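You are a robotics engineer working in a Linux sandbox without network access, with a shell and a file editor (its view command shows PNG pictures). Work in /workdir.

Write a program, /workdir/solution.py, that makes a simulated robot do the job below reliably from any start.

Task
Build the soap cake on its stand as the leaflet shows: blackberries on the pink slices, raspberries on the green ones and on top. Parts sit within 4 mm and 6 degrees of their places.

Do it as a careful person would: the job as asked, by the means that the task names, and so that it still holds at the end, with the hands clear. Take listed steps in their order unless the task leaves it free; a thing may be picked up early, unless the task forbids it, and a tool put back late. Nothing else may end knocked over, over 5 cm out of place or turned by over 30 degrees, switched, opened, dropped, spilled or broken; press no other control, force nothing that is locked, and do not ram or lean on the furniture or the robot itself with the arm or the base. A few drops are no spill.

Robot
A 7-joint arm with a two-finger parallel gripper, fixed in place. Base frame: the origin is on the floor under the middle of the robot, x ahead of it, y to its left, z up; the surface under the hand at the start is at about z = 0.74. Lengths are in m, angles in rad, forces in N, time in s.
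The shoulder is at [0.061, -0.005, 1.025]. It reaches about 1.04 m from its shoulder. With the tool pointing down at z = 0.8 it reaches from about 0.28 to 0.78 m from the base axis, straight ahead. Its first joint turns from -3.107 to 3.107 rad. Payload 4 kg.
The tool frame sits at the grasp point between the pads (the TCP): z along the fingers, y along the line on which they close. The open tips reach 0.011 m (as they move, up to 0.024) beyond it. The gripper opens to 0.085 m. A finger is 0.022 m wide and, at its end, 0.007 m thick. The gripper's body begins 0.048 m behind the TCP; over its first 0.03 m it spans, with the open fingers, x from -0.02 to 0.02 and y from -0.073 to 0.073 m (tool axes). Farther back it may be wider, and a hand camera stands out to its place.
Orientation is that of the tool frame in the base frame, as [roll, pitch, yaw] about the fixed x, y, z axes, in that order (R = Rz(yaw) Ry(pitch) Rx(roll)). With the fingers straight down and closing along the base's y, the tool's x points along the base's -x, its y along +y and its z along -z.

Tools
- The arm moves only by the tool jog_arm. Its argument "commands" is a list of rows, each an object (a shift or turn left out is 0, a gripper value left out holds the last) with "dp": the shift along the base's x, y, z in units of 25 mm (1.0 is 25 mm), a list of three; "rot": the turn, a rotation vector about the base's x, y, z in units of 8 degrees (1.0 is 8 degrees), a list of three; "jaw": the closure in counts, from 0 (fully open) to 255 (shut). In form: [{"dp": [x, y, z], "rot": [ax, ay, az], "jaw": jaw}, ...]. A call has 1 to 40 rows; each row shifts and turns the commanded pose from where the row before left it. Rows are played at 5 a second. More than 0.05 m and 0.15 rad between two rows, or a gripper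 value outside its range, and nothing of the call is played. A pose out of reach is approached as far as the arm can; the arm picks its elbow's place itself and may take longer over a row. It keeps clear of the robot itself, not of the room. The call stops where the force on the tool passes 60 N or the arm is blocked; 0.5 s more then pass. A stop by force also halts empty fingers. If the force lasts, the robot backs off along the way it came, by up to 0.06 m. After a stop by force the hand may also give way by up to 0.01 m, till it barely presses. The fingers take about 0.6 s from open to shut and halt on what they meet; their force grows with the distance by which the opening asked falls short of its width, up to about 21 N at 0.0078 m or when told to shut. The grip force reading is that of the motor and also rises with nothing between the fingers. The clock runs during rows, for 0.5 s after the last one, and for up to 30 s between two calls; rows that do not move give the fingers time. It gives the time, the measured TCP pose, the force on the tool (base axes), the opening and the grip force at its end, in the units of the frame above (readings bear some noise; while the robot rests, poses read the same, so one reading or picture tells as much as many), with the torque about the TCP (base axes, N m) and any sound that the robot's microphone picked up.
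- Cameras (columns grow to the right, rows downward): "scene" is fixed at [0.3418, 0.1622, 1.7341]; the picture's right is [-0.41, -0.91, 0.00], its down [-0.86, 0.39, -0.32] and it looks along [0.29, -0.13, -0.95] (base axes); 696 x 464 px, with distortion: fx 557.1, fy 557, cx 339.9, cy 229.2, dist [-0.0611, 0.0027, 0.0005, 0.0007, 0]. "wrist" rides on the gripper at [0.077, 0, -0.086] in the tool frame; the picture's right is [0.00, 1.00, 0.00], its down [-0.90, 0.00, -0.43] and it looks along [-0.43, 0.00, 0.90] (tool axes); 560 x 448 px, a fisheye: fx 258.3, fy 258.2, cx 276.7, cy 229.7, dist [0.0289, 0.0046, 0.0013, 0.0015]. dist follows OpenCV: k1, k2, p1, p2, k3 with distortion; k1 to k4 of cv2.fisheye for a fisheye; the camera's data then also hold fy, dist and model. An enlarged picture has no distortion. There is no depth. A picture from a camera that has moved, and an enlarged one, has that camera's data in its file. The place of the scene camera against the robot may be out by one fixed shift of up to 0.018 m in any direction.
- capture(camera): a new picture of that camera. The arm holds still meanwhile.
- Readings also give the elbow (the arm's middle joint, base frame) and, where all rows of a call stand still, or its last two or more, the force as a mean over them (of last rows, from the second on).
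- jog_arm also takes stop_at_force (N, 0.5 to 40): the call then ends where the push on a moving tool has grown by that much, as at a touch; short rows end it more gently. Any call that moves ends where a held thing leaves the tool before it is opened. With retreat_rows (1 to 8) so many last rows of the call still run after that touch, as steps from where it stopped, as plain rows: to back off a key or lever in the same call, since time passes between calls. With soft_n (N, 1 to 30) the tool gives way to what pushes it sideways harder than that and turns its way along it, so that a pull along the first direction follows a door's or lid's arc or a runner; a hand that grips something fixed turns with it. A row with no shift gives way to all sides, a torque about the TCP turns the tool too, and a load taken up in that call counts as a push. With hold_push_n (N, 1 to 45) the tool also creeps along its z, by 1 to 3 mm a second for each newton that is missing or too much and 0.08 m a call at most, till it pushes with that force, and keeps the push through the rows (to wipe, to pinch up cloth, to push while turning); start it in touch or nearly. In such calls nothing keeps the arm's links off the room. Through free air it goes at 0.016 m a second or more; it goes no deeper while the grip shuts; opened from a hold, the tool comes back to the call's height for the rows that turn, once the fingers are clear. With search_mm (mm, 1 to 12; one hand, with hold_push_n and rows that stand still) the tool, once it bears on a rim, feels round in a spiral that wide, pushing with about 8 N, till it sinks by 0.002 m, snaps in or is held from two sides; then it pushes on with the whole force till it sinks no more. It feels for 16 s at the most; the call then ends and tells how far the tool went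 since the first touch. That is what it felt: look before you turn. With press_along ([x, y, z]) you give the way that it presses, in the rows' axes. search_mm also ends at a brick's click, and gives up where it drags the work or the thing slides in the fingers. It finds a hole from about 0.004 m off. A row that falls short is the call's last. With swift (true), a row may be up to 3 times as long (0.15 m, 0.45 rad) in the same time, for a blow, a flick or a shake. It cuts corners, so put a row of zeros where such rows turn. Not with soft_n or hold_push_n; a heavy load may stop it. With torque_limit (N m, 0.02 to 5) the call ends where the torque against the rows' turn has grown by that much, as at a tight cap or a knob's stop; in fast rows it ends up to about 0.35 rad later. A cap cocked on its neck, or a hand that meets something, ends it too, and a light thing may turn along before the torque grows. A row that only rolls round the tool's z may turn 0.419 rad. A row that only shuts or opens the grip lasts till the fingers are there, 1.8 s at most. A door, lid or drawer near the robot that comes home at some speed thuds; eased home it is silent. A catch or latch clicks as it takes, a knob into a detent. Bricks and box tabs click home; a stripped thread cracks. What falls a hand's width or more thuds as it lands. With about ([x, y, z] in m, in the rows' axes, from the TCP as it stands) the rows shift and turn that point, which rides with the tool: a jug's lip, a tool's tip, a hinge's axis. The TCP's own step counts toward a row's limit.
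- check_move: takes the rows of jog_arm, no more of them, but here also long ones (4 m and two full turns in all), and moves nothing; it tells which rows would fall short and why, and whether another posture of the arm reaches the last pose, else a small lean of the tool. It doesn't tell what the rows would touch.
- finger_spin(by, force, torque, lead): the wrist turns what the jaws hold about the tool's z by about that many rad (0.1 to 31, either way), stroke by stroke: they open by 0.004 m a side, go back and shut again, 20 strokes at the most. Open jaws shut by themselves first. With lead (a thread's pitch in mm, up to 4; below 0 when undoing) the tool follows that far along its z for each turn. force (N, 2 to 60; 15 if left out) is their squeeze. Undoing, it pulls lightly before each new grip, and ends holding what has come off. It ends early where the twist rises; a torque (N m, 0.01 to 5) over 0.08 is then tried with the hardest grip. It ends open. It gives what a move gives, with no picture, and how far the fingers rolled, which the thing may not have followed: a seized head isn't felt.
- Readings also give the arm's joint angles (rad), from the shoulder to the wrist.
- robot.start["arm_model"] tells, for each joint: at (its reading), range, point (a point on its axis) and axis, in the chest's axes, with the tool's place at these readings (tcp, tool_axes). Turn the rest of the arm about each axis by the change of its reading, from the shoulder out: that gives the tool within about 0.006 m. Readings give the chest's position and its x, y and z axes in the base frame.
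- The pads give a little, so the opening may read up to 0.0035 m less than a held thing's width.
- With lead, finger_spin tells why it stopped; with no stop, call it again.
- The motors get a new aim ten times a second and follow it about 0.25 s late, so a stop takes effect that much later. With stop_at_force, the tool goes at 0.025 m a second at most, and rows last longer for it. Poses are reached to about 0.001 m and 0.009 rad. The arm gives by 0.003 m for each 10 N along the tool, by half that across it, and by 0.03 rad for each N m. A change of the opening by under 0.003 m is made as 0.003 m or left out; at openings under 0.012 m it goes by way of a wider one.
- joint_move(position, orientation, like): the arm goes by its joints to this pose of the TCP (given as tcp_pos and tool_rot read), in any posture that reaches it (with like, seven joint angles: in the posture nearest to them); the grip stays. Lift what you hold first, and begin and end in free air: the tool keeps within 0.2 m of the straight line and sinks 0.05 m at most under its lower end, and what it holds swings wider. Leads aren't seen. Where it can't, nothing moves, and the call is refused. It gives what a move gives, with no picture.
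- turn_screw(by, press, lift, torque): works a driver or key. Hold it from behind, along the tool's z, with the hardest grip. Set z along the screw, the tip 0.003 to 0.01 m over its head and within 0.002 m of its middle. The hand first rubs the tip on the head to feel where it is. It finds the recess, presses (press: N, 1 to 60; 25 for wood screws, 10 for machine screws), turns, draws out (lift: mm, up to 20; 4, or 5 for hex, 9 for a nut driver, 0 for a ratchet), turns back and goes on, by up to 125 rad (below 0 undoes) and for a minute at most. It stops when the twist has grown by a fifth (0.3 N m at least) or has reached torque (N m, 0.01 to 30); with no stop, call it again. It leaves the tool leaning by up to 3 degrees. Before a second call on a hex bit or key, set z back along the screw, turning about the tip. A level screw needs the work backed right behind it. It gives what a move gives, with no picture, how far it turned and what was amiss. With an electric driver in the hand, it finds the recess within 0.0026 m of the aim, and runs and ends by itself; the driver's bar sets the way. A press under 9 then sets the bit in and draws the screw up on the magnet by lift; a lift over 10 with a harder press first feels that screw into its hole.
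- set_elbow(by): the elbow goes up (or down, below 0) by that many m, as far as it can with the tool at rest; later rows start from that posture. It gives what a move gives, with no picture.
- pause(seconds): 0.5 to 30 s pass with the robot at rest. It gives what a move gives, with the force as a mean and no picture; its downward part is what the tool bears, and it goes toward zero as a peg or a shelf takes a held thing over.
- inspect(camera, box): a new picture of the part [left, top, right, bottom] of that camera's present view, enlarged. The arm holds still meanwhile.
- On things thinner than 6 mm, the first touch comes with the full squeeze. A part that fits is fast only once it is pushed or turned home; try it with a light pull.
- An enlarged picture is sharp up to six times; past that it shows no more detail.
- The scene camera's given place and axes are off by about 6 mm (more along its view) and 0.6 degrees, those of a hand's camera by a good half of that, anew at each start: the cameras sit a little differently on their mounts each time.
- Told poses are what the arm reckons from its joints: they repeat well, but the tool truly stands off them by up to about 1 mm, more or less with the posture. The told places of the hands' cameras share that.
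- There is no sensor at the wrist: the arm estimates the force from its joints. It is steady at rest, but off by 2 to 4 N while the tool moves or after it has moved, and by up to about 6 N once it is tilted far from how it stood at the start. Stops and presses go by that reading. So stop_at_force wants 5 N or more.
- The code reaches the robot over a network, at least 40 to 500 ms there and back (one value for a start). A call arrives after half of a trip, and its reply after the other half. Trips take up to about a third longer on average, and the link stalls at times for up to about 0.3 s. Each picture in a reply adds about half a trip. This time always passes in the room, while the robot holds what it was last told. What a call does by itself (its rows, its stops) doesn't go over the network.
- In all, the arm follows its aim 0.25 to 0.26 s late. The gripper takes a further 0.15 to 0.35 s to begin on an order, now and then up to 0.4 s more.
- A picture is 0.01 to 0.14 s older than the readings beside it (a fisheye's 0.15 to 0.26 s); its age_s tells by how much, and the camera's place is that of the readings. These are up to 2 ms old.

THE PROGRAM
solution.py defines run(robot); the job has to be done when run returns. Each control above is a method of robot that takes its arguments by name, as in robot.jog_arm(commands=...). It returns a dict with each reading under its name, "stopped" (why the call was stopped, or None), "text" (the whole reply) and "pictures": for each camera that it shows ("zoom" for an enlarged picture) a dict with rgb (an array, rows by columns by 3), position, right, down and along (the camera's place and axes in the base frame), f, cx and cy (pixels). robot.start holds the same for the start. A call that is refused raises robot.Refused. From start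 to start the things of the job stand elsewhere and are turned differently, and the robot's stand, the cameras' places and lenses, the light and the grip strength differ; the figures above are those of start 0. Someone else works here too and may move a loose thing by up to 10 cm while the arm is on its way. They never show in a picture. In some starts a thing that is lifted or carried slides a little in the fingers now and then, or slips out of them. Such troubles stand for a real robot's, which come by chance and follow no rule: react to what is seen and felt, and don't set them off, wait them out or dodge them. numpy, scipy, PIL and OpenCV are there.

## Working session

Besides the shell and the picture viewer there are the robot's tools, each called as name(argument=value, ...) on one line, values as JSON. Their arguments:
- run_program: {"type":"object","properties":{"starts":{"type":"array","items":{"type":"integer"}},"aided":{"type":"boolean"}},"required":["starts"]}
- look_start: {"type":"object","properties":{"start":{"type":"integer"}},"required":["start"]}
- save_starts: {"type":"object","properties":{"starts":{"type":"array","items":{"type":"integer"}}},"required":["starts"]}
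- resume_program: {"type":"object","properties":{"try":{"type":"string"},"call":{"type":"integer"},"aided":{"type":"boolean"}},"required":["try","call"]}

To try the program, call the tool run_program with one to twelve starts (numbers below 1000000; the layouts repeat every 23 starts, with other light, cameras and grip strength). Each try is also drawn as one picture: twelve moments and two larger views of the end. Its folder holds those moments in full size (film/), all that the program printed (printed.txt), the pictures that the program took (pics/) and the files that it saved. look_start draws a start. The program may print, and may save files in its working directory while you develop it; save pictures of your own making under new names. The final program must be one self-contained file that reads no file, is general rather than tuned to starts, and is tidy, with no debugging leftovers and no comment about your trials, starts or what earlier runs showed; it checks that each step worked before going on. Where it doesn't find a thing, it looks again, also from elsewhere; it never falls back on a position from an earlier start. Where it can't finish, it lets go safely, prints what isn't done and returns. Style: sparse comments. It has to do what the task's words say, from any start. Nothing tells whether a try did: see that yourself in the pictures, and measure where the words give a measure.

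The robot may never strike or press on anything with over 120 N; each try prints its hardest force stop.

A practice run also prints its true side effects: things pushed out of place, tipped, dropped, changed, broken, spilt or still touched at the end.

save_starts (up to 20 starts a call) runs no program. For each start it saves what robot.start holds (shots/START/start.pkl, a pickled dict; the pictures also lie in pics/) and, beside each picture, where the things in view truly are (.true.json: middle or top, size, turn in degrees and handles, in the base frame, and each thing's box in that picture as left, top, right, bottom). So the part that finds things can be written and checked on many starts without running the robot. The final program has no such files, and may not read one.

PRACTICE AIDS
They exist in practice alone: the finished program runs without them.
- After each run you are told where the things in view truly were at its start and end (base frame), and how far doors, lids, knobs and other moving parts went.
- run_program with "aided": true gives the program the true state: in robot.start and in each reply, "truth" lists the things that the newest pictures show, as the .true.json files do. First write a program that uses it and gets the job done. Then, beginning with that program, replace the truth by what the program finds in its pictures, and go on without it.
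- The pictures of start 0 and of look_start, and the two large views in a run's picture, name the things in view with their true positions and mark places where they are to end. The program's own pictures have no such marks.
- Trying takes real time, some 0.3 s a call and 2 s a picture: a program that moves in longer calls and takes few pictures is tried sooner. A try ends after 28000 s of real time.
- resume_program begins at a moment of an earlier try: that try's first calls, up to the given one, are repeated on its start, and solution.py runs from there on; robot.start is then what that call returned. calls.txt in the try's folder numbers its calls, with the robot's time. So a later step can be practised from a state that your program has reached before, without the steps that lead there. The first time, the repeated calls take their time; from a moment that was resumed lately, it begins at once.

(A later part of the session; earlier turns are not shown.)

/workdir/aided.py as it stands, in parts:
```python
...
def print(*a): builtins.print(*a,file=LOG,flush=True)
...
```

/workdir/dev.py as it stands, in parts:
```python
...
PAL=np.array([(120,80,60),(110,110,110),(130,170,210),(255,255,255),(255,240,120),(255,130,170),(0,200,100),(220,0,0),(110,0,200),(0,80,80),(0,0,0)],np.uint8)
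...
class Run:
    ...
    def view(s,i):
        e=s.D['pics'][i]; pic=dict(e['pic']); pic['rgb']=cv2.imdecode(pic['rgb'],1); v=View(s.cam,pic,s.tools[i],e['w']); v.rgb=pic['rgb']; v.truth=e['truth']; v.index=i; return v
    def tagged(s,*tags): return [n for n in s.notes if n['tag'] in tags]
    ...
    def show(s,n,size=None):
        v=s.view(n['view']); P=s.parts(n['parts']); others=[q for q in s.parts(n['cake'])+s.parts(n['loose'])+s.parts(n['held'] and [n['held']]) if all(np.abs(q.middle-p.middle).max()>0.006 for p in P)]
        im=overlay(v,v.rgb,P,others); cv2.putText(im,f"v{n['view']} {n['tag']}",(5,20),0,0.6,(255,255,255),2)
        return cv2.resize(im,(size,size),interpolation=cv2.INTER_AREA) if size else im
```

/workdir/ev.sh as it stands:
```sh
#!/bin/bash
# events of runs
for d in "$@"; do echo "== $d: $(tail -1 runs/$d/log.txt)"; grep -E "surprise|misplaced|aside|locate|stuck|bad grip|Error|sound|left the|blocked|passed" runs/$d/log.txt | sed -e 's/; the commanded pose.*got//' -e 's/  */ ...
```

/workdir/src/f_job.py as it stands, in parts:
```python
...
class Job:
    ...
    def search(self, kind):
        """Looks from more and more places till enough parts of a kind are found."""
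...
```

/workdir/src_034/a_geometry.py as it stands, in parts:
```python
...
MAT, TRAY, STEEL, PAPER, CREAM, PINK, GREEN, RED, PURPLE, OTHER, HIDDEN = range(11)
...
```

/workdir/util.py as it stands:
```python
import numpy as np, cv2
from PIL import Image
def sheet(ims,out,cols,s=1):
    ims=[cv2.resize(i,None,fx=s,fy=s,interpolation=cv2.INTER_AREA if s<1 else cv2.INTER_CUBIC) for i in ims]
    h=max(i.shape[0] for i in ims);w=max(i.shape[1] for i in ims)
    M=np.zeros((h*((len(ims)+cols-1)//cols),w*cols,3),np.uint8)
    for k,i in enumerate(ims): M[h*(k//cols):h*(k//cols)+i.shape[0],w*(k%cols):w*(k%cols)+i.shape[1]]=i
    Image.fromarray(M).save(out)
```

```bash
cd /workdir && grep -n -E "sight|surprise|search" runs/034_start53/log.txt | sed -e 's/  */ /g' | cut -c1-200 | awk '/green/ || /surprise/' | head -30; N=8 ./ev.sh 034_start47 034_start54 034_start55 034_start56
```

```text
43:c121 sight v33 green slice [494.2, -199.4, 771.0] share=0.92 edges=1.00
44:c123 sight v34 green slice [494.2, -199.7, 771.0] share=0.84 edges=1.00
45:c125 sight v35 green slice [494.4, -199.8, 771.0] share=0.82 edges=1.00
52:c139 sight v38 green slice [534.4, 215.9, 771.0] share=0.98 edges=1.00
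53:c141 sight v39 green slice [534.8, 215.7, 771.0] share=0.98 edges=1.00
54:c143 sight v40 green slice [534.8, 215.7, 771.0] share=0.97 edges=1.00
61:c155 sight v43 green slice [631.4, 313.3, 771.0] share=0.98 edges=1.00
62:c157 sight v44 green slice [631.7, 313.2, 771.0] share=0.97 edges=1.00
63:c159 sight v45 green slice [631.8, 313.1, 771.0] share=0.98 edges=1.00
71:c179 sight v48 green slice [405.0, -238.6, 771.0] share=0.76 edges=0.99
72:c181 sight v49 green slice [404.8, -238.6, 771.0] share=0.74 edges=0.98
73:c183 sight v50 green slice [404.8, -238.7, 771.0] share=0.62 edges=0.98
74:c183 surprise why=the green slice is not where it was
75:c190 search v51 tier [704.9, -27.9, 757.5] kind=green slice lacks=False
76:c196 sight v52 green slice [405.1, -238.7, 771.0] share=0.74 edges=0.99
77:c198 sight v53 green slice [404.8, -238.5, 771.0] share=0.75 edges=0.99
78:c200 sight v54 green slice [404.6, -238.7, 771.0] share=0.62 edges=0.99
79:c200 surprise why=the green slice is not where it was
80:c206 search v55 tier [704.9, -27.9, 757.5] kind=green slice lacks=False
81:c212 sight v56 green slice [404.7, -238.8, 771.0] share=0.74 edges=0.99
82:c214 sight v57 green slice [404.7, -238.6, 771.0] share=0.68 edges=0.99
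83:c216 sight v58 green slice [404.7, -238.7, 771.0] share=0.60 edges=0.98
84:c216 surprise why=the green slice is not where it was
85:c222 search v59 tier [704.9, -27.9, 757.5] kind=green slice lacks=False
86:c228 sight v60 green slice [405.1, -238.6, 771.0] share=0.77 edges=0.99
87:c230 sight v61 green slice [404.6, -238.7, 771.0] share=0.68 edges=0.99
88:c232 sight v62 green slice [404.7, -238.6, 771.0] share=0.62 edges=0.99
89:c232 surprise why=the green slice is not where it was
90:c238 search v63 tier [704.9, -27.9, 757.5] kind=green slice lacks=False
91:c244 sight v64 green slice [404.9, -238.7, 771.0] share=0.74 edges=0.99
== 034_start47: calls 541 pics 151 cpu 60 sim 930.0
c236 aside core [499.8, -197.4, 780.9] tilt=0.39
c375 aside blackberry [520.5, -197.0, 754.0] tilt=0.14
== 034_start54: calls 542 pics 153 cpu 60 sim 915.0
c49 STOP jog_arm stopped in row 4: the held thing left the tool; the commanded pose is now the measured one [0.5585, 0.2559, 0.856
c49 surprise why=the pink slice slipped out of the fingers
c73 locate v22 pink slice [555.0, 272.0, 770.9] match=0.92 tilt=0.19 n=3
c201 aside green slice [500.4, -245.6, 770.9] tilt=0.21
c230 aside green slice [500.8, -245.0, 770.9] tilt=0.09601
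== 034_start55: calls 496 pics 143 cpu 59 sim 890.3
c223 misplaced v61 core [596.2, 23.0, 823.6] used=0.73
c233 misplaced v64 core [596.3, 23.2, 823.6] used=0.69
c265 surprise why=the tier is not where it was
c278 locate v77 tier [727.6, -12.9, 758.1] match=0.86 tilt=0.30 n=3
== 034_start56: calls 451 pics 129 cpu 51 sim 730.7
c27 surprise why=the pink slice is not where it was
```

```bash
cd /workdir && sed -n 68,160p src/b_vision.py; cat dev.py
```

```text
        self.opening = opening
        self.sort_colours()

    def sort_colours(self):
        self.hidden = np.zeros(self.light.shape, np.uint8)
        for piece in finger_pieces(self.opening):
            self.paint(self.hidden, apply(self.tool, piece), 1, margin=0.001)
        self.hidden[[0, -1]] = self.hidden[:, [0, -1]] = 1
        tints = self.hue[::4, ::4][self.hidden[::4, ::4] == 0] - self.camera.cast
        mat = tints[np.linalg.norm(tints, axis=1) < 0.13]
        self.cast = self.camera.cast + 0.5 * mat.sum(0) / (len(mat) + 200)
        cell = np.clip(np.rint((self.hue - self.cast) * 100) + 128, 0, 255).astype(int)
        self.colours = np.where(self.hidden, HIDDEN, COLOUR_TABLE[cell[..., 0], cell[..., 1]])

    @property
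    def pose(self):
        return self.tool @ self.camera.mount @ self.camera.error

    @property
    def eye(self):
        return self.pose[:3, 3]

    def pixels(self, points):
        local = apply(inverse(self.pose), points)
        return local[..., :2] / np.maximum(local[..., 2:], 0.005) * self.f + self.centre

    def pixel_size(self, points):
        return np.maximum(apply(inverse(self.pose), points)[..., 2], 0.005) / self.f

    def rays(self, pixels):
        flat = (pixels - self.centre) / self.f
        return np.concatenate([flat, np.ones_like(flat[..., :1])], -1) @ self.pose[:3, :3].T

    def on_level(self, pixels, z):
        rays = self.rays(pixels)
        return self.eye + rays * (z - self.eye[2]) / np.minimum(rays[..., 2:], -0.05)

    def colours_at(self, points):
        height, width = self.colours.shape
        at = np.clip(np.rint(self.pixels(points)), 0, [width - 1, height - 1]).astype(int)
        return self.colours[at[..., 1], at[..., 0]]

    def silhouette(self, corners):
        return corners[cv2.convexHull(self.pixels(corners).astype(np.float32), returnPoints=False)[:, 0]]

    def paint(self, image, points, value, margin=0.0):
        """Fills the outline of a convex body."""
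        outline = cv2.convexHull(np.clip(self.pixels(points), -9999, 9999).round().astype(np.int32))
        cv2.fillConvexPoly(image, outline, value)
        if margin:
            thickness = 2 * margin / self.pixel_size(points.mean(0))
            cv2.polylines(image, [outline], True, value, int(np.clip(thickness, 1, 200)))

    def foreign(self, kind, lanes):
        """How unlike a kind's colour the picture is along lines of pixels, side by side."""
        hue = np.mean([self.sample(self.hue, lane) for lane in lanes], 0) - self.cast
        foreign = np.linalg.norm(hue - PUREST[kind.colour], axis=-1)
        if kind in BERRIES:
            foreign = np.maximum(foreign, 0.45)
        if kind is BLACKBERRY:
            foreign += 0.3 * np.mean([self.sample(self.light, lane) for lane in lanes], 0)
        return foreign

    @staticmethod
    def sample(image, pixels):
        pixels = pixels.astype(np.float32)
        return cv2.remap(image, pixels[..., 0], pixels[..., 1], cv2.INTER_LINEAR,
                         borderMode=cv2.BORDER_REPLICATE)


def screened(eye, points, others):
    """Which of the points lie behind other parts."""
    toward = unit(eye - points)
    hidden = np.zeros(len(points), bool)
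    for other in others:
        hidden |= other.exit(points, toward, 0.0005) > 0.002
    return hidden


def agreement(view, kind, poses, others=()):
    """For each pose, the share of the model that shows its colour and the share in sight."""
    spots, turns = kind.spots, poses[:, :3, :3].transpose(0, 2, 1)
    points = spots[:, :3] @ turns + poses[:, None, :3, 3]
    facing = (spots[:, 3:6] @ turns * unit(view.eye - points[:, :1])).sum(-1)
    weights = np.maximum(facing, 0) * spots[:, 7]
    colours = view.colours_at(points)
    seen = weights * (colours != HIDDEN)
    if others:
        seen *= ~screened(view.eye, points.mean(0), others)
    total = weights.sum(1)
    matching = (seen * LIKENESS[spots[:, 6].astype(int), colours]).sum(1)
    return (matching + 0.5 * 0.02 * total) / (seen.sum(1) + 0.02 * total), seen.sum(1) / total

import pickle, sys, glob, time
import numpy as np, cv2
from util import sheet
np.set_printoptions(suppress=True,linewidth=200,precision=1)
for f in sorted(glob.glob('/workdir/src/[a-y]_*.py')): exec(compile(open(f).read(),f,'exec'))
PAL=np.array([(120,80,60),(110,110,110),(130,170,210),(255,255,255),(255,240,120),(255,130,170),(0,200,100),(220,0,0),(110,0,200),(0,80,80),(0,0,0)],np.uint8)
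def tool_of(l): return frame(l['tcp'],*l['rot'][::-1])
def start_camera(s):
    d=pickle.load(open(f'/workdir/shots/{s%23}/start.pkl','rb')); return Camera(d['pictures']['wrist'],frame(d['tcp_pos'],*d['tool_rot'][::-1]))
def dots(im,px,col,r=1.0,s=1):
    for u in px: cv2.circle(im,tuple(np.round(np.clip((u+.5)*s-.5,-2000,3000)*16).astype(int)),int(16*r),col,-1,cv2.LINE_AA,4)
    return im
def overlay(view,rgb,parts,others=(),s=1):
    im=cv2.resize(rgb,None,fx=s,fy=s,interpolation=cv2.INTER_CUBIC) if s!=1 else rgb.copy()
    for p in parts:
        P,o=model_edges(view,p,[q for q in (*parts,*others) if q is not p]); dots(im,view.pixels(P),(255,255,0),s=s)
    for c in cv2.findContours(view.hidden,cv2.RETR_LIST,cv2.CHAIN_APPROX_NONE)[0]: cv2.polylines(im,[(c*s).astype(np.int32)],True,(0,255,255))
    return im
def load9(s):
    D=pickle.load(open(f'/workdir/runs/009_start{s}/log.pkl','rb')); cam=start_camera(s)
    h=np.vstack([log_colours(l['pic']['rgb'])[0][::4,::4].reshape(-1,2) for l in D['log'][:5]]); m=np.array([0.24,-0.15])
    for r in (0.15,0.1,0.06,0.04): m=np.median(h[np.linalg.norm(h-m,axis=1)<r],0)
    cam.cast[:]=m
    t=[t for t in D['truth'] if t['name']=='cake stand'][0]
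    V=[View(cam,l['pic'],tool_of(l),l['w']) for l in D['log']]
    for v,l in zip(V,D['log']): v.rgb=l['pic']['rgb']
    st=Part(STAND,frame(np.r_[t['centre'][:2],0.74])); calibrate(cam,st,V[6:])
    return D,cam,V,st,t
KIND={k.name:k for k in KINDS+(STAND,)}
class Run:
        if not path.startswith('runs'): path='runs/'+path
        s.D=pickle.load(open(f'/workdir/{path}/log.pkl','rb')); s.cam=Camera.__new__(Camera); vars(s.cam).update(s.D['camera']); s.notes=s.D['notes']
        C={n['call']:n['reply'] for n in s.notes if n['tag']=='call'}; s.tools=[]; r=None
        for c in range(1,max(C)+3):
            if c in C: r=C[c]
            else: s.tools.append(frame(r['tcp_pos'],*r['tool_rot'][::-1]))
    def recal(s):
        n=s.tagged('calibrated'); t=[t for t in s.view(5).truth or [] if t['name']=='cake stand']
        st=s.parts(n[0]['parts'])[0] if n else Part(STAND,frame(np.r_[t[0]['centre'][:2],0.74]))
        s.cam.error=np.eye(4); V=[s.view(i) for i in range(5,10)]; calibrate(s.cam,st,V); st.pose=frame(st.pose[:3,3],rib_yaw(st,V)); s.stand=st; s.tstand=t and t[0]; return s
    def view(s,i):
        e=s.D['pics'][i]; pic=dict(e['pic']); pic['rgb']=cv2.imdecode(pic['rgb'],1); v=View(s.cam,pic,s.tools[i],e['w']); v.rgb=pic['rgb']; v.truth=e['truth']; v.index=i; return v
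    def tagged(s,*tags): return [n for n in s.notes if n['tag'] in tags]
    def parts(s,l): return [Part(KIND[k],p) for k,p in l or []]
    def show(s,n,size=None):
        v=s.view(n['view']); P=s.parts(n['parts']); others=[q for q in s.parts(n['cake'])+s.parts(n['loose'])+s.parts(n['held'] and [n['held']]) if all(np.abs(q.middle-p.middle).max()>0.006 for p in P)]
        im=overlay(v,v.rgb,P,others); cv2.putText(im,f"v{n['view']} {n['tag']}",(5,20),0,0.6,(255,255,255),2)
        return cv2.resize(im,(size,size),interpolation=cv2.INTER_AREA) if size else im
```

```bash
cd /workdir && cat > t48.py <<'E'
from dev import *
R=Run('034_start53')
ims=[]
for n in R.tagged('sight'):
    if n['view'] in (48,50,35):
        v=R.view(n['view']); ims+= [R.show(n,400), cv2.resize(PAL[v.colours],(400,400),interpolation=cv2.INTER_NEAREST)]
cv2.imwrite('v.png',np.vstack([np.hstack(ims[0::2]),np.hstack(ims[1::2])])[...,::-1])
E
python t48.py
```

```text
(no output)
```

View /workdir/v.png

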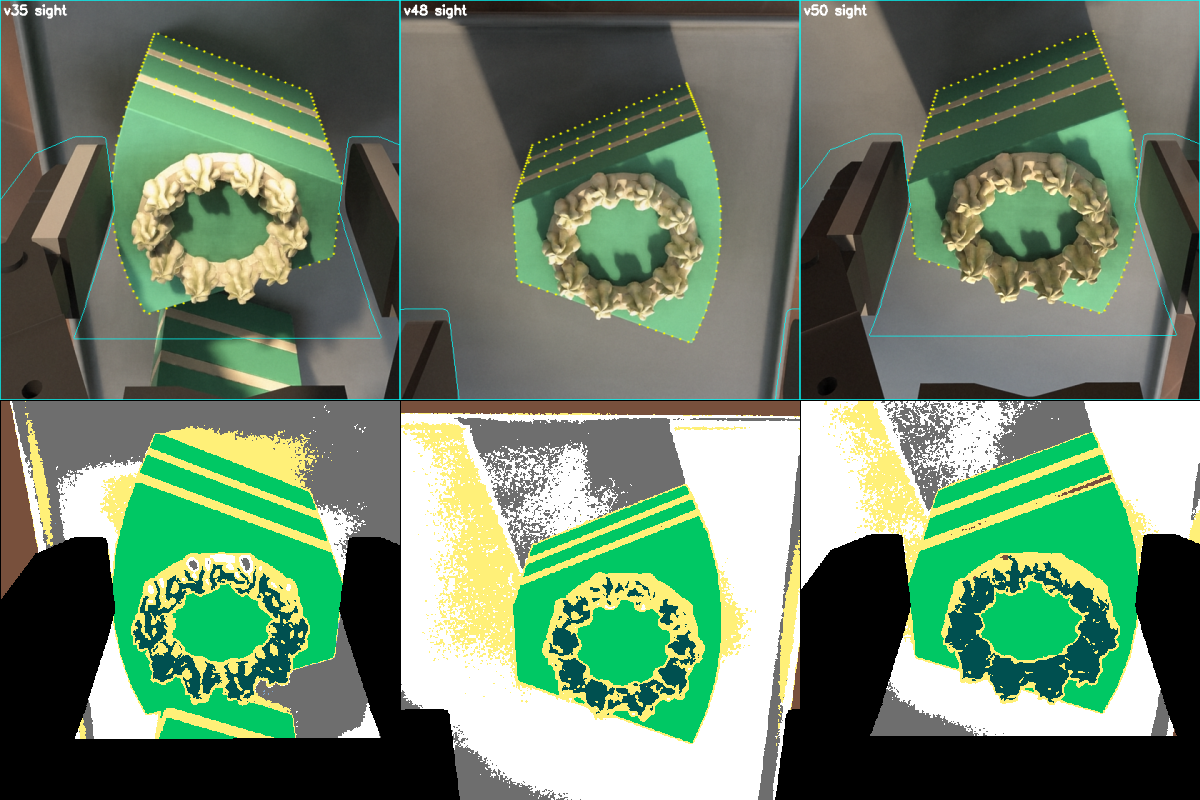

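```bash
cd /workdir && cat > t49.py <<'E'
import re,glob,collections
import numpy as np
rows=[]
for f in sorted(glob.glob('runs/0[23]*/log.txt')):
    L=open(f).read().split('\n')
    for i,l in enumerate(L):
        m=re.search(r' sight +v(\d+) (.*?) \[.*share=([\d.]+) edges=([\d.]+)',l)
        if m: rows.append((f[5:-8],int(m[1]),m[2],float(m[3]),float(m[4]),'not where' in L[i+1]))
print(len(rows))
for k in sorted({r[2] for r in rows}):
    a=np.array([r[3:5] for r in rows if r[2]==k and not r[5]]); print(k,len(a),np.percentile(a,[0,1,5,50],axis=0).T.round(2).tolist())
seen=collections.Counter()
for r in rows:
    if r[5] and max(r[3:5])>0.5:
        seen[r[0]]+=1
        if seen[r[0]]<4: print(r[:5])
E
python t49.py; cat > t50.py <<'E'
from dev import *
np.set_printoptions(precision=2)
R=Run('034_start53')
v=R.view(50); h=(v.hue-v.cast)[v.colours==OTHER]; print(np.percentile(h,[5,50,95],axis=0), v.cast, R.cam.cast)
E
python t50.py
```

```text
3266
blackberry 443 [[0.7, 0.75, 0.82, 0.94], [0.67, 0.91, 0.93, 0.99]]
core 230 [[0.56, 0.78, 0.9, 0.97], [0.5, 0.55, 0.7, 0.92]]
green slice 883 [[0.67, 0.7, 0.75, 0.97], [0.54, 0.86, 0.97, 1.0]]
pink slice 754 [[0.72, 0.77, 0.87, 0.97], [0.42, 0.62, 0.97, 1.0]]
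raspberry 704 [[0.71, 0.78, 0.82, 0.92], [0.78, 0.93, 0.95, 1.0]]
tier 187 [[0.8, 0.83, 0.85, 0.93], [0.61, 0.67, 0.77, 0.92]]
('020_start5', 33, 'pink slice', 0.82, 0.23)
('025_start7', 69, 'core', 0.92, 0.14)
('026_start4', 64, 'core', 0.99, 0.47)
('026_start7', 127, 'core', 0.95, 0.28)
('027_start25', 17, 'pink slice', 0.63, 0.52)
('027_start27', 98, 'green slice', 0.76, 0.44)
('027_start34', 35, 'pink slice', 0.91, 0.44)
('028_start29', 95, 'core', 0.54, 0.11)
('030_start28', 245, 'core', 0.99, 0.57)
('034_start53', 50, 'green slice', 0.62, 0.98)
('034_start53', 54, 'green slice', 0.62, 0.99)
('034_start53', 58, 'green slice', 0.6, 0.98)
[[-0.18 -0.35]
 [-0.13 -0.22]
 [-0.08 -0.13]] [ 0.22 -0.17] [ 0.24 -0.16]
```

```bash
cd /workdir && cat src/c_bench.py src/d_arm.py
```

```text
# ---------------------------------------------------------------- the bench

CELL = 0.003
PLAN = np.stack(np.mgrid[0.25:0.96:CELL, -0.7:0.7:CELL, 0:1], -1)[:, :, 0]


def disc(radius):
    size = 2 * int(round(radius / CELL)) + 1
    return cv2.getStructuringElement(cv2.MORPH_ELLIPSE, (size, size))


def plan_points(cells):
    """Places on the table for (column, row) cells of the plan."""
    return PLAN[0, 0] + np.c_[cells[:, ::-1] * CELL, np.full(len(cells), TABLE)]


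def regions(mask, least_area):
    opened = cv2.morphologyEx(mask.astype(np.uint8), cv2.MORPH_OPEN, disc(0.004))
    outlines = cv2.findContours(opened, cv2.RETR_EXTERNAL, cv2.CHAIN_APPROX_SIMPLE)[0]
    outlines = [o for o in outlines if cv2.contourArea(o) * CELL ** 2 > least_area]
    return sorted(outlines, key=cv2.contourArea, reverse=True)


def plan_colours(views, z):
    """Which colours some view shows at each cell of the plan at this height."""
    seen = np.array([view.colours_at(PLAN + z * UP) for view in views])
    return [(seen == colour).any(0) for colour in range(HIDDEN)]


def fixture(name, points):
    return Part(Kind(name, OTHER, points), np.eye(4))


def find_stand(views, near=None):
    colours = plan_colours(views, TABLE + STAND.height)
    inside, outside = disc(0.084) * 1.0, disc(0.111) - np.pad(disc(0.099), 4) * 1.0
    cake = (colours[STEEL] | colours[PINK] | colours[GREEN] | colours[CREAM]) & ~colours[MAT]
    score = cv2.filter2D(cake * 1.0, -1, inside / inside.sum())
    score += 0.5 * cv2.filter2D(colours[MAT] * 1.0, -1, outside / outside.sum())
    if near is not None:
        score *= np.linalg.norm((PLAN - near)[..., :2], axis=-1) < 0.13
    cell = np.unravel_index(score.argmax(), score.shape)
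    if score[cell] < 0.9:
        return None
    return Part(STAND, frame(PLAN[cell] + TABLE * UP))


class Place:
    """Where a part belongs, in the axes of the part that carries it."""

    def __init__(self, kind, base, pose):
        self.kind, self.base, self.local = kind, base, pose
        self.part = self.error = None
        self.tries, self.rechecked = 0, False

    @property
    def pose(self):
        return self.base.part.pose @ self.local

    def miss(self, pose):
        """How much of the tolerance a part with this pose uses."""
        middle = self.kind.body.middle
        distance = np.linalg.norm(apply(pose, middle) - apply(self.pose, middle))
        angle = tilt_of(pose) if self.kind.round else np.linalg.norm(turn_between(self.pose, pose))
        return max(distance / TOLERANCE, angle / TURN_TOLERANCE)

    def holds(self, part):
        """Whether a part sits well enough; one that is freshly set has to leave a margin."""
        fresh = self.error is None and self.tries < 3
        return self.miss(part.pose) < (1 if not fresh else 0.8 if self.kind in BERRIES else 0.65)

    def accept(self, part):
        self.part, self.error = part, self.miss(part.pose)
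        part.pose = shifted(self.pose, (part.pose - self.pose)[:3, 3] * [0.5, 0.5, 0])


def leaflet_steps(stand):
    """The places of the cake, step by step."""
    ground = Place(STAND, None, None)
    ground.part = stand

    def slices(kind, first):
        return [Place(kind, ground, frame(yaw=first + k * np.pi / 2) @ frame((SLICE_RADIUS, 0, STAND_FLOOR)))
                for k in range(4)]

    def on_top(kind, bases):
        return [Place(kind, base, frame((base.kind.seat, 0, base.kind.height))) for base in bases]

    pink, green = slices(PINK_SLICE, 0), slices(GREEN_SLICE, np.pi / 4)
    core = [Place(CORE, ground, frame(STAND_FLOOR * UP))]
    tier = on_top(TIER, core)
    return [pink, green, core, tier, on_top(BLACKBERRY, pink), on_top(RASPBERRY, green),
            on_top(RASPBERRY, tier)]


class Bench:
    """What stands where."""

    def __init__(self, stand, views):
        self.stand, self.steps = stand, leaflet_steps(stand)
        self.loose, self.trays, self.rims, self.leaflet = [], [], [], []
        self.spare_spot, self.taken_spots = None, []
        colours = plan_colours(views, TABLE + TRAY_FLOOR)
        self.mat = cv2.morphologyEx(colours[MAT].astype(np.uint8), cv2.MORPH_OPEN, disc(0.003)) > 0
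        self.mat_outline = cv2.convexHull(np.vstack(regions(self.mat, 0.01)))
        left_edge = plan_points(self.mat_outline[:, 0])[:, 1].max()
        self.shelf = np.array([0.25, left_edge - 0.76, 0])   # the corner of the rack on the robot's right
        self.find_trays(colours[TRAY] | colours[STEEL])
        self.find_leaflet(colours[PAPER])

    def off_mat(self, point):
        cell = (point - PLAN[0, 0])[1::-1] / CELL
        return -cv2.pointPolygonTest(self.mat_outline, tuple(cell), True) * CELL

    def off_trays(self, point):
        foot = np.r_[point[:2], TABLE + TRAY_FLOOR / 2]
        return min([tray.distance(foot) for tray in self.trays] + [1.0])

    def find_trays(self, grey):
        beside_stand = np.linalg.norm((PLAN - self.stand.pose[:3, 3])[..., :2], axis=-1) > 0.108
        for outline in regions(grey & ~self.mat & beside_stand, 0.025):
            corners = plan_points(cv2.boxPoints(cv2.minAreaRect(outline)))
            middle = corners.mean(0)
            if self.off_mat(middle) > 0:
                continue
            self.trays.append(fixture("tray", np.vstack([corners, corners + TRAY_FLOOR * UP])))
            inner, outer = (corners + by * unit(middle - corners) for by in (0.005, -0.006))
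            for k in range(4):
                strip = np.array([outer[k], outer[k - 1], inner[k], inner[k - 1]])
                self.rims.append(fixture("rim", np.vstack([strip, strip + 0.01 * UP])))

    def find_leaflet(self, paper):
        """The leaflet stands on its edge nearest to the stand and leans back from there."""
        for outline in regions(paper & ~self.mat, 0.01)[:1]:
            corners = plan_points(cv2.approxPolyDP(cv2.convexHull(outline), 2.5, True)[:, 0])
            sides = np.roll(corners, -1, axis=0) - corners
            normals = np.cross(sides, UP)
            normals *= np.sign(((corners.mean(0) - corners) * normals).sum(1))[:, None]
            k = (normals @ unit(corners.mean(0) - self.stand.pose[:3, 3])).argmax()
            back, along = unit(normals[k]), unit(sides[k])
            foot = corners[k] + np.array([-0.012 * along, sides[k] + 0.012 * along]) - 0.003 * back
            wedge = np.vstack([foot, foot + 0.14 * back + 0.27 * UP, foot + 0.2 * back])
            self.leaflet = [fixture("leaflet", wedge)]

    @property
    def places(self):
        return [place for step in self.steps for place in step]

    @property
    def cake(self):
        return [self.stand] + [place.part for place in self.places if place.part]

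    def move_cake(self, stand_pose):
        motion = stand_pose @ inverse(self.stand.pose)
        for part in self.cake:
            part.pose = motion @ part.pose

    def things(self, but=None):
        return [thing for thing in self.cake + self.loose + self.leaflet if thing is not but]

    def level(self, point):
        """The height of the table or tray under a point."""
        return TABLE + TRAY_FLOOR * (self.off_trays(point) < 0)

    def lay_down(self, part):
        """Puts a part that is seen at about the table's height exactly on it."""
        gap = apply(part.pose, part.kind.body.corners)[:, 2].min() - self.level(part.middle)
        if gap < 0.005:
            part.pose = shifted(part.pose, -gap * UP)

    def near(self, points, within, but):
        for thing in self.things(but) + self.rims:
            apart = np.linalg.norm(points[:, :2] - thing.middle[:2], axis=1)
            close = apart < thing.kind.solid.radius + within
            if close.any():
                yield thing, points[close]

    def clearance(self, points, but=None):
        gaps = [thing.distance(close).min() for thing, close in self.near(points, 0.02, but)]
        return min(gaps + [0.02])

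    def rise(self, points, margin, but=None):
        """How far the points have to go up to clear everything by the margin."""
        rises = [thing.exit(close, UP, margin).max() for thing, close in self.near(points, margin, but)]
        return max(rises + [0.0])

    def headroom(self, points, but=None):
        """How far the points have to go up to pass over all things, even ones that were moved."""
        return max(self.rise(points, 0.012, but), TABLE + 0.07 - points[:, 2].min())

    def free_spot(self, but=None):
        """A place on the mat or a tray, in easy reach, with room for a part and the hand."""
        spots = box(np.arange(0.40, 0.69, 0.02), self.shelf[1] + np.arange(0.18, 0.73, 0.02), [TABLE + 0.008])
        room = np.min([thing.distance(spots) for thing in self.things(but)]
                      + [rim.distance(spots) + 0.04 for rim in self.rims]
                      + [np.linalg.norm(spots - spot, axis=1) - 0.04 for spot in self.taken_spots[-2:]]
                      + [[0.04 - self.off_mat(spot) for spot in spots]], axis=0)
        awkward = 1.5 * (np.linalg.norm(spots[:, :2], axis=1) - 0.55) ** 2
        spot = spots[(np.minimum(room, 0.1) - awkward).argmax()]
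        return np.r_[spot[:2], self.level(spot)]

    def explained(self, view, known, strict=False):
        """The pixels whose colour is that of a known thing there, or unless strict much like it."""
        pixels = np.zeros(view.colours.shape, bool)
        kernel = np.ones((int(0.02 * view.f / (view.eye[2] - TABLE - 0.06)),) * 2)
        broad_cream = cv2.morphologyEx((view.colours == CREAM).astype(np.uint8), cv2.MORPH_OPEN, kernel)
        for thing in self.cake[1:] + self.leaflet + known:
            if apply(inverse(view.pose), thing.middle)[2] > 0.05:
                inside = np.zeros(view.colours.shape, np.uint8)
                view.paint(inside, thing.corners, 1, margin=0.002)
                if thing.kind.ring:
                    inside &= 1 - broad_cream
                alike = LIKENESS[thing.kind.spots[:, 6].astype(int)].max(0, initial=0) > (0.9 if strict else 0.5)
                pixels |= (inside > 0) & (alike[view.colours] | (thing in self.leaflet))
        return pixels

    def meet(self, view, pixel):
        """Where a part that shows at the pixel would lie: on the cake or on the table."""
        points = view.on_level(pixel, np.arange(0.16, 0.014, -0.005)[:, None] + TABLE)
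        gaps = np.min([thing.distance(points) for thing in self.cake], axis=0)
        return next(iter(points[gaps < 0.008]), points[-1])

    def patches(self, view, colour, known, strict=False):
        """The middles of the patches of a colour that no known thing accounts for, largest first."""
        size = {PURPLE: 0.012, RED: 0.012, CREAM: 0.04}.get(colour, 0.03)
        width = int(size * view.f / (view.eye[2] - TABLE))
        mask = ((view.colours == colour) & ~self.explained(view, known, strict)).astype(np.uint8)
        mask = cv2.morphologyEx(mask, cv2.MORPH_OPEN, np.ones((3, 3)))
        if colour != CREAM:
            mask = cv2.morphologyEx(mask, cv2.MORPH_CLOSE, np.ones((width // 2 | 1,) * 2))
        density = cv2.GaussianBlur(mask.astype(np.float32), (0, 0), 0.4 * width)
        middles = []
        for _ in range(10):
            _, top, _, pixel = cv2.minMaxLoc(density)
            if top < 0.25:
                break
            cv2.circle(density, pixel, int(1.3 * width), 0, -1)
            if self.off_mat(view.on_level(np.array(pixel), TABLE + 0.02)) < 0.04:
                middles.append(np.array(pixel))
        return middles

    def identify(self, view, kind, pixel, yaws):
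        """The part of this kind, upright on the table, that best matches a patch of colour."""
        point = view.on_level(pixel, TABLE + kind.solid.middle[2])
        poses = [frame(np.r_[point[:2], self.level(point)], yaw) for yaw in yaws]
        pose, score = best_pose(view, kind, poses, 0.4 * kind.body.radius, 0.1 * kind.body.radius)
        part = Part(kind, pose)
        part.match = 0.0
        if score > 0.5:
            edges = fit([part], [view], np.array([0.005, 0.005, 0, 0, 0, 0.1]), reaches=(0.004, 0.003))
            share, seen = colour_share([view], part)
            part.match = share * (0.5 + 0.5 * edges) * min(1, 0.2 + seen) * (1 - spill(view, part))
        return part

    def take_stock(self, view, least):
        """Brings the list of loose parts up to date with the upright ones that a view shows."""
        for part in list(self.loose):
            share, seen = colour_share([view], part, self.things(but=part))
            if share < 0.3 and seen > 0.6:
                self.loose.remove(part)
        for colour in (GREEN, PINK, PURPLE, RED, CREAM):
            for pixel in self.patches(view, colour, [part for part in self.loose if part.match > 0.85]):
                found = [self.identify(view, kind, pixel, yaws) for kind in KINDS if kind.colour == colour
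                         for yaws in ([[0]] if kind.round else np.radians(range(0, 360, 15)).reshape(4, -1))]
                part = max(found, key=lambda part: part.match)
                if part.match > least:
                    self.add(part)

    def add(self, part):
        """Lists a loose part unless something surer is in its place."""
        rivals = [thing for thing in self.things()
                  if thing.distance(part.middle) < 0.003 or part.distance(thing.middle) < 0.003]
        if all(rival in self.loose and rival.match < part.match for rival in rivals):
            part.doubtful &= all(rival.doubtful for rival in rivals)
            self.loose = [other for other in self.loose if other not in rivals] + [part]

    def next_places(self):
        """The empty places of the first step that isn't done."""
        for step in self.steps:
            empty = [place for place in step if not place.part]
            if empty:
                return empty
        return []

    def parts_for(self, place):
        """The parts for a place; what has fallen on the cake comes first.

        The raspberry that lies apart from the trays is kept for the top."""
        parts = [part for part in self.loose if part.kind is place.kind]
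        on_cake = [part for part in parts if np.linalg.norm((part.middle - self.stand.middle)[:2]) < 0.09]
        if on_cake:
            return on_cake
        if place.kind is RASPBERRY and len(parts) > 1:
            if self.spare_spot is None:
                self.spare_spot = max((part.middle for part in parts), key=self.off_trays)
            parts.sort(key=lambda part: np.linalg.norm(part.middle - self.spare_spot))
            return parts[:1] if place.base.kind is TIER else parts[1:]
        return parts

    def neighbours(self, parts):
        return [other for other in self.loose if other not in parts
                and any(np.linalg.norm(other.middle - part.middle) < 0.09 for part in parts)]

    def lacks(self, kind):
        """Whether fewer parts of a kind are known to lie about than the cake still needs."""
        needed = sum(place.kind is kind and not place.part for place in self.places)
        return sum(part.kind is kind for part in self.loose) < needed


# ---------------------------------------------------------------- the arm

SHOULDER = np.array([0.06, 0.0, 1.025])
UPPER_ARM, FOREARM, HAND_LENGTH = 0.421, 0.314, 0.31
ELBOW_ROOM = 0.14
FULL_OPENING, JAW_COUNT = 0.0853, 0.000335


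class Surprise(Exception):
    """Things are not as expected, so the robot has to look again."""


class Stuck(Exception):
    """The robot knows no way to go on."""


def hand(position, heading=0.0, lean=0.0, roll=0.0):
    """A tool pose with the fingers down and the camera toward the heading."""
    return frame(position, heading, -lean, roll) @ FLIP


def bearing(point):
    return np.arctan2(point[1], point[0] - SHOULDER[0])


def hand_coordinates(tool):
    """The arguments of hand(), with the heading as the last joint has to take it."""
    heading, pitch, roll = Rotation.from_matrix((tool @ FLIP)[:3, :3]).as_euler("ZYX")
    ahead = bearing(tool[:3, 3])
    return np.r_[tool[:3, 3], ahead + wrap(heading - ahead), -pitch, roll]


def to_wrist(tool):
    return tool[:3, 3] - HAND_LENGTH * tool[:3, 2] - SHOULDER


def elbow_room(tool, corner):
    """How far to the left of an upright corner the arm passes, with its elbow up."""
    return np.cross(corner - SHOULDER, unit(to_wrist(tool) * [1, 1, 0]))[2]


def strain(tool):
    """How near a pose is to what the arm can do with its elbow up; 1 is the limit."""
    wrist = to_wrist(tool)
    span = np.linalg.norm(wrist)
    cosine = (FOREARM ** 2 + span ** 2 - UPPER_ARM ** 2) / (2 * FOREARM * span)
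    slope = np.arcsin(wrist[2] / span) - np.arccos(np.clip(cosine, -1, 1))
    forearm = np.cos(slope) * unit(wrist * [1, 1, 0]) + np.sin(slope) * UP
    bend = np.arccos(forearm @ tool[:3, 2])
    axis = np.cross(forearm, tool[:3, 2])
    swing = np.arccos(unit(axis) @ unit(np.cross(UP, wrist)))
    roll = np.arctan2(axis @ tool[:3, 0], -axis @ tool[:3, 1])
    return max((span - 0.6) / 0.108, (0.45 - span) / 0.15, abs(bend - 1.15) / 0.83, swing / 1.5, abs(roll) / 2.9)


def between(start, end, step=0.03):
    """Poses from start to end that are a row apart, turning the way the wrist can."""
    start, end = hand_coordinates(start), hand_coordinates(end)
    rows = max(np.linalg.norm((end - start)[:3]) / step, abs(end - start)[3:].sum() / 0.135)
    return [hand(c[:3], *c[3:]) for c in np.linspace(start, end, int(rows) + 2)]


def route(start, end):
    """The direct way, or one with the fingers down where the wrist would fold on that."""
    first, last = (hand(c[:3], c[3]) for c in map(hand_coordinates, (start, end)))
    direct = between(start, end)
    detour = between(start, first) + between(first, last) + between(last, end)
    return detour if max(map(strain, direct)) > max(1, *map(strain, detour)) else direct


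class Arm:
    def __init__(self, robot):
        self.robot, self.state = robot, robot.start
        self.camera = Camera(robot.start["pictures"]["wrist"], self.pose)
        self.snags = []   # tool poses that were aimed at in vain

    @property
    def pose(self):
        return frame(self.state["tcp_pos"], *self.state["tool_rot"][::-1])

    @property
    def opening(self):
        return self.state["grip_width"]

    def unwind(self):
        """Rises and takes the posture in which the wrist can turn equally far both ways."""
        if self.pose[2, 3] < 1.0:
            self.follow([shifted(self.pose, (1.05 - self.pose[2, 3]) * UP)] * 2)
        self.state = self.robot.joint_move(position=[0.5, 0.0, 1.05], orientation=[np.pi, 0.0, 0.0],
                                           like=[0.0, 0.6, 0.0, 1.4, 0.0, 1.1, 0.0])

    def astray(self, pose):
        """Whether the arm has fallen short of a pose or has its wrist bent the wrong way."""
        return np.linalg.norm(self.pose - pose) > 0.05 or self.state["joint angles"][5] < 0

    def raise_elbow(self):
        """Keeps the elbow over the arm, clear of the things beside the robot."""
        sideways = unit(np.cross(to_wrist(self.pose), UP))
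        if abs((self.state["elbow"] - SHOULDER) @ sideways) > 0.05:
            self.state = self.robot.set_elbow(by=0.2)

    def follow(self, poses, step=0.045, **options):
        """Goes through the poses in one call; false if it was stopped on the way."""
        rows = []
        for last, pose in zip([self.pose] + poses, poses):
            shift, turn = pose[:3, 3] - last[:3, 3], turn_between(last, pose)
            count = int(max(np.linalg.norm(shift) / step, np.linalg.norm(turn) / 0.148)) + 1
            rows += count * [{"dp": (shift / count / 0.025).tolist(),
                              "rot": (turn / count / np.radians(8)).tolist()}]
        self.state = self.robot.jog_arm(commands=rows, **options)
        return not self.state["stopped"]

    def feel_to(self, pose, step=0.005):
        """Goes slowly to the pose; false if it met something."""
        step = max(step, np.linalg.norm(pose[:3, 3] - self.pose[:3, 3]) / 35)
        return self.follow([pose, pose], step, stop_at_force=7)

    def settle(self, pose, point, within):
        """Corrects till a point that rides with the tool is where the pose puts it."""
        for _ in range(8):
            miss = (apply(self.pose, point) - apply(pose, point)) * [1, 1, 0.5]
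            if np.linalg.norm(miss) < within and np.linalg.norm(turn_between(self.pose, pose)) < 0.012:
                break
            if not self.feel_to(pose):
                return False
        return True

    def set_opening(self, opening):
        if abs(opening - self.opening) > 0.002:
            jaw = int(np.clip(round((FULL_OPENING - opening) / JAW_COUNT), 0, 255))
            self.state = self.robot.jog_arm(commands=[{"jaw": jaw}, {}])

    def enlarge(self, window):
        reply = self.robot.inspect(camera="wrist", box=window)
        return View(self.camera, reply["pictures"]["zoom"], self.pose, self.opening)

    def look_at(self, points):
        return self.enlarge(self.camera.window(self.pose, points))

    def viewpoint(self, point, distance, heading, lean, slant=-0.1):
        """A tool pose, leaning back toward the robot, that shows the point slant below the picture's middle."""
        tool = hand((0, 0, 0), bearing(point) + heading)
        tool = shifted(tool, point - apply(tool @ self.camera.mount, distance * unit(np.array([0, slant, 1]))))
        axis = np.cross(unit((point - SHOULDER) * [1, 1, 0]), UP)
        return twist(np.r_[0, 0, 0, lean * axis], point) @ tool
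```

```bash
cd /workdir && cat > t51.py <<'E'
from dev import *
ims=[]
for s in (46,47,49,50,52,53,55,57):
    R=Run(f'034_start{s}')
    best=None
    for i in range(5):
        v=R.view(i); h=v.hue-v.cast
        m=(v.colours==OTHER)&(np.linalg.norm(h-[-0.1,-0.22],axis=-1)<np.linalg.norm(h-[0.28,-0.28],axis=-1))&(h[...,1]<0)
        if best is None or m.sum()>best[0]: best=(m.sum(),v,m)
    im=best[1].rgb.copy(); im[best[2]]=(0,255,255)
    ims.append(cv2.resize(im,(350,350),interpolation=cv2.INTER_AREA))
cv2.imwrite('v.png',np.vstack([np.hstack(ims[:4]),np.hstack(ims[4:])])[...,::-1])
E
python t51.py
```

```text
(no output)
```

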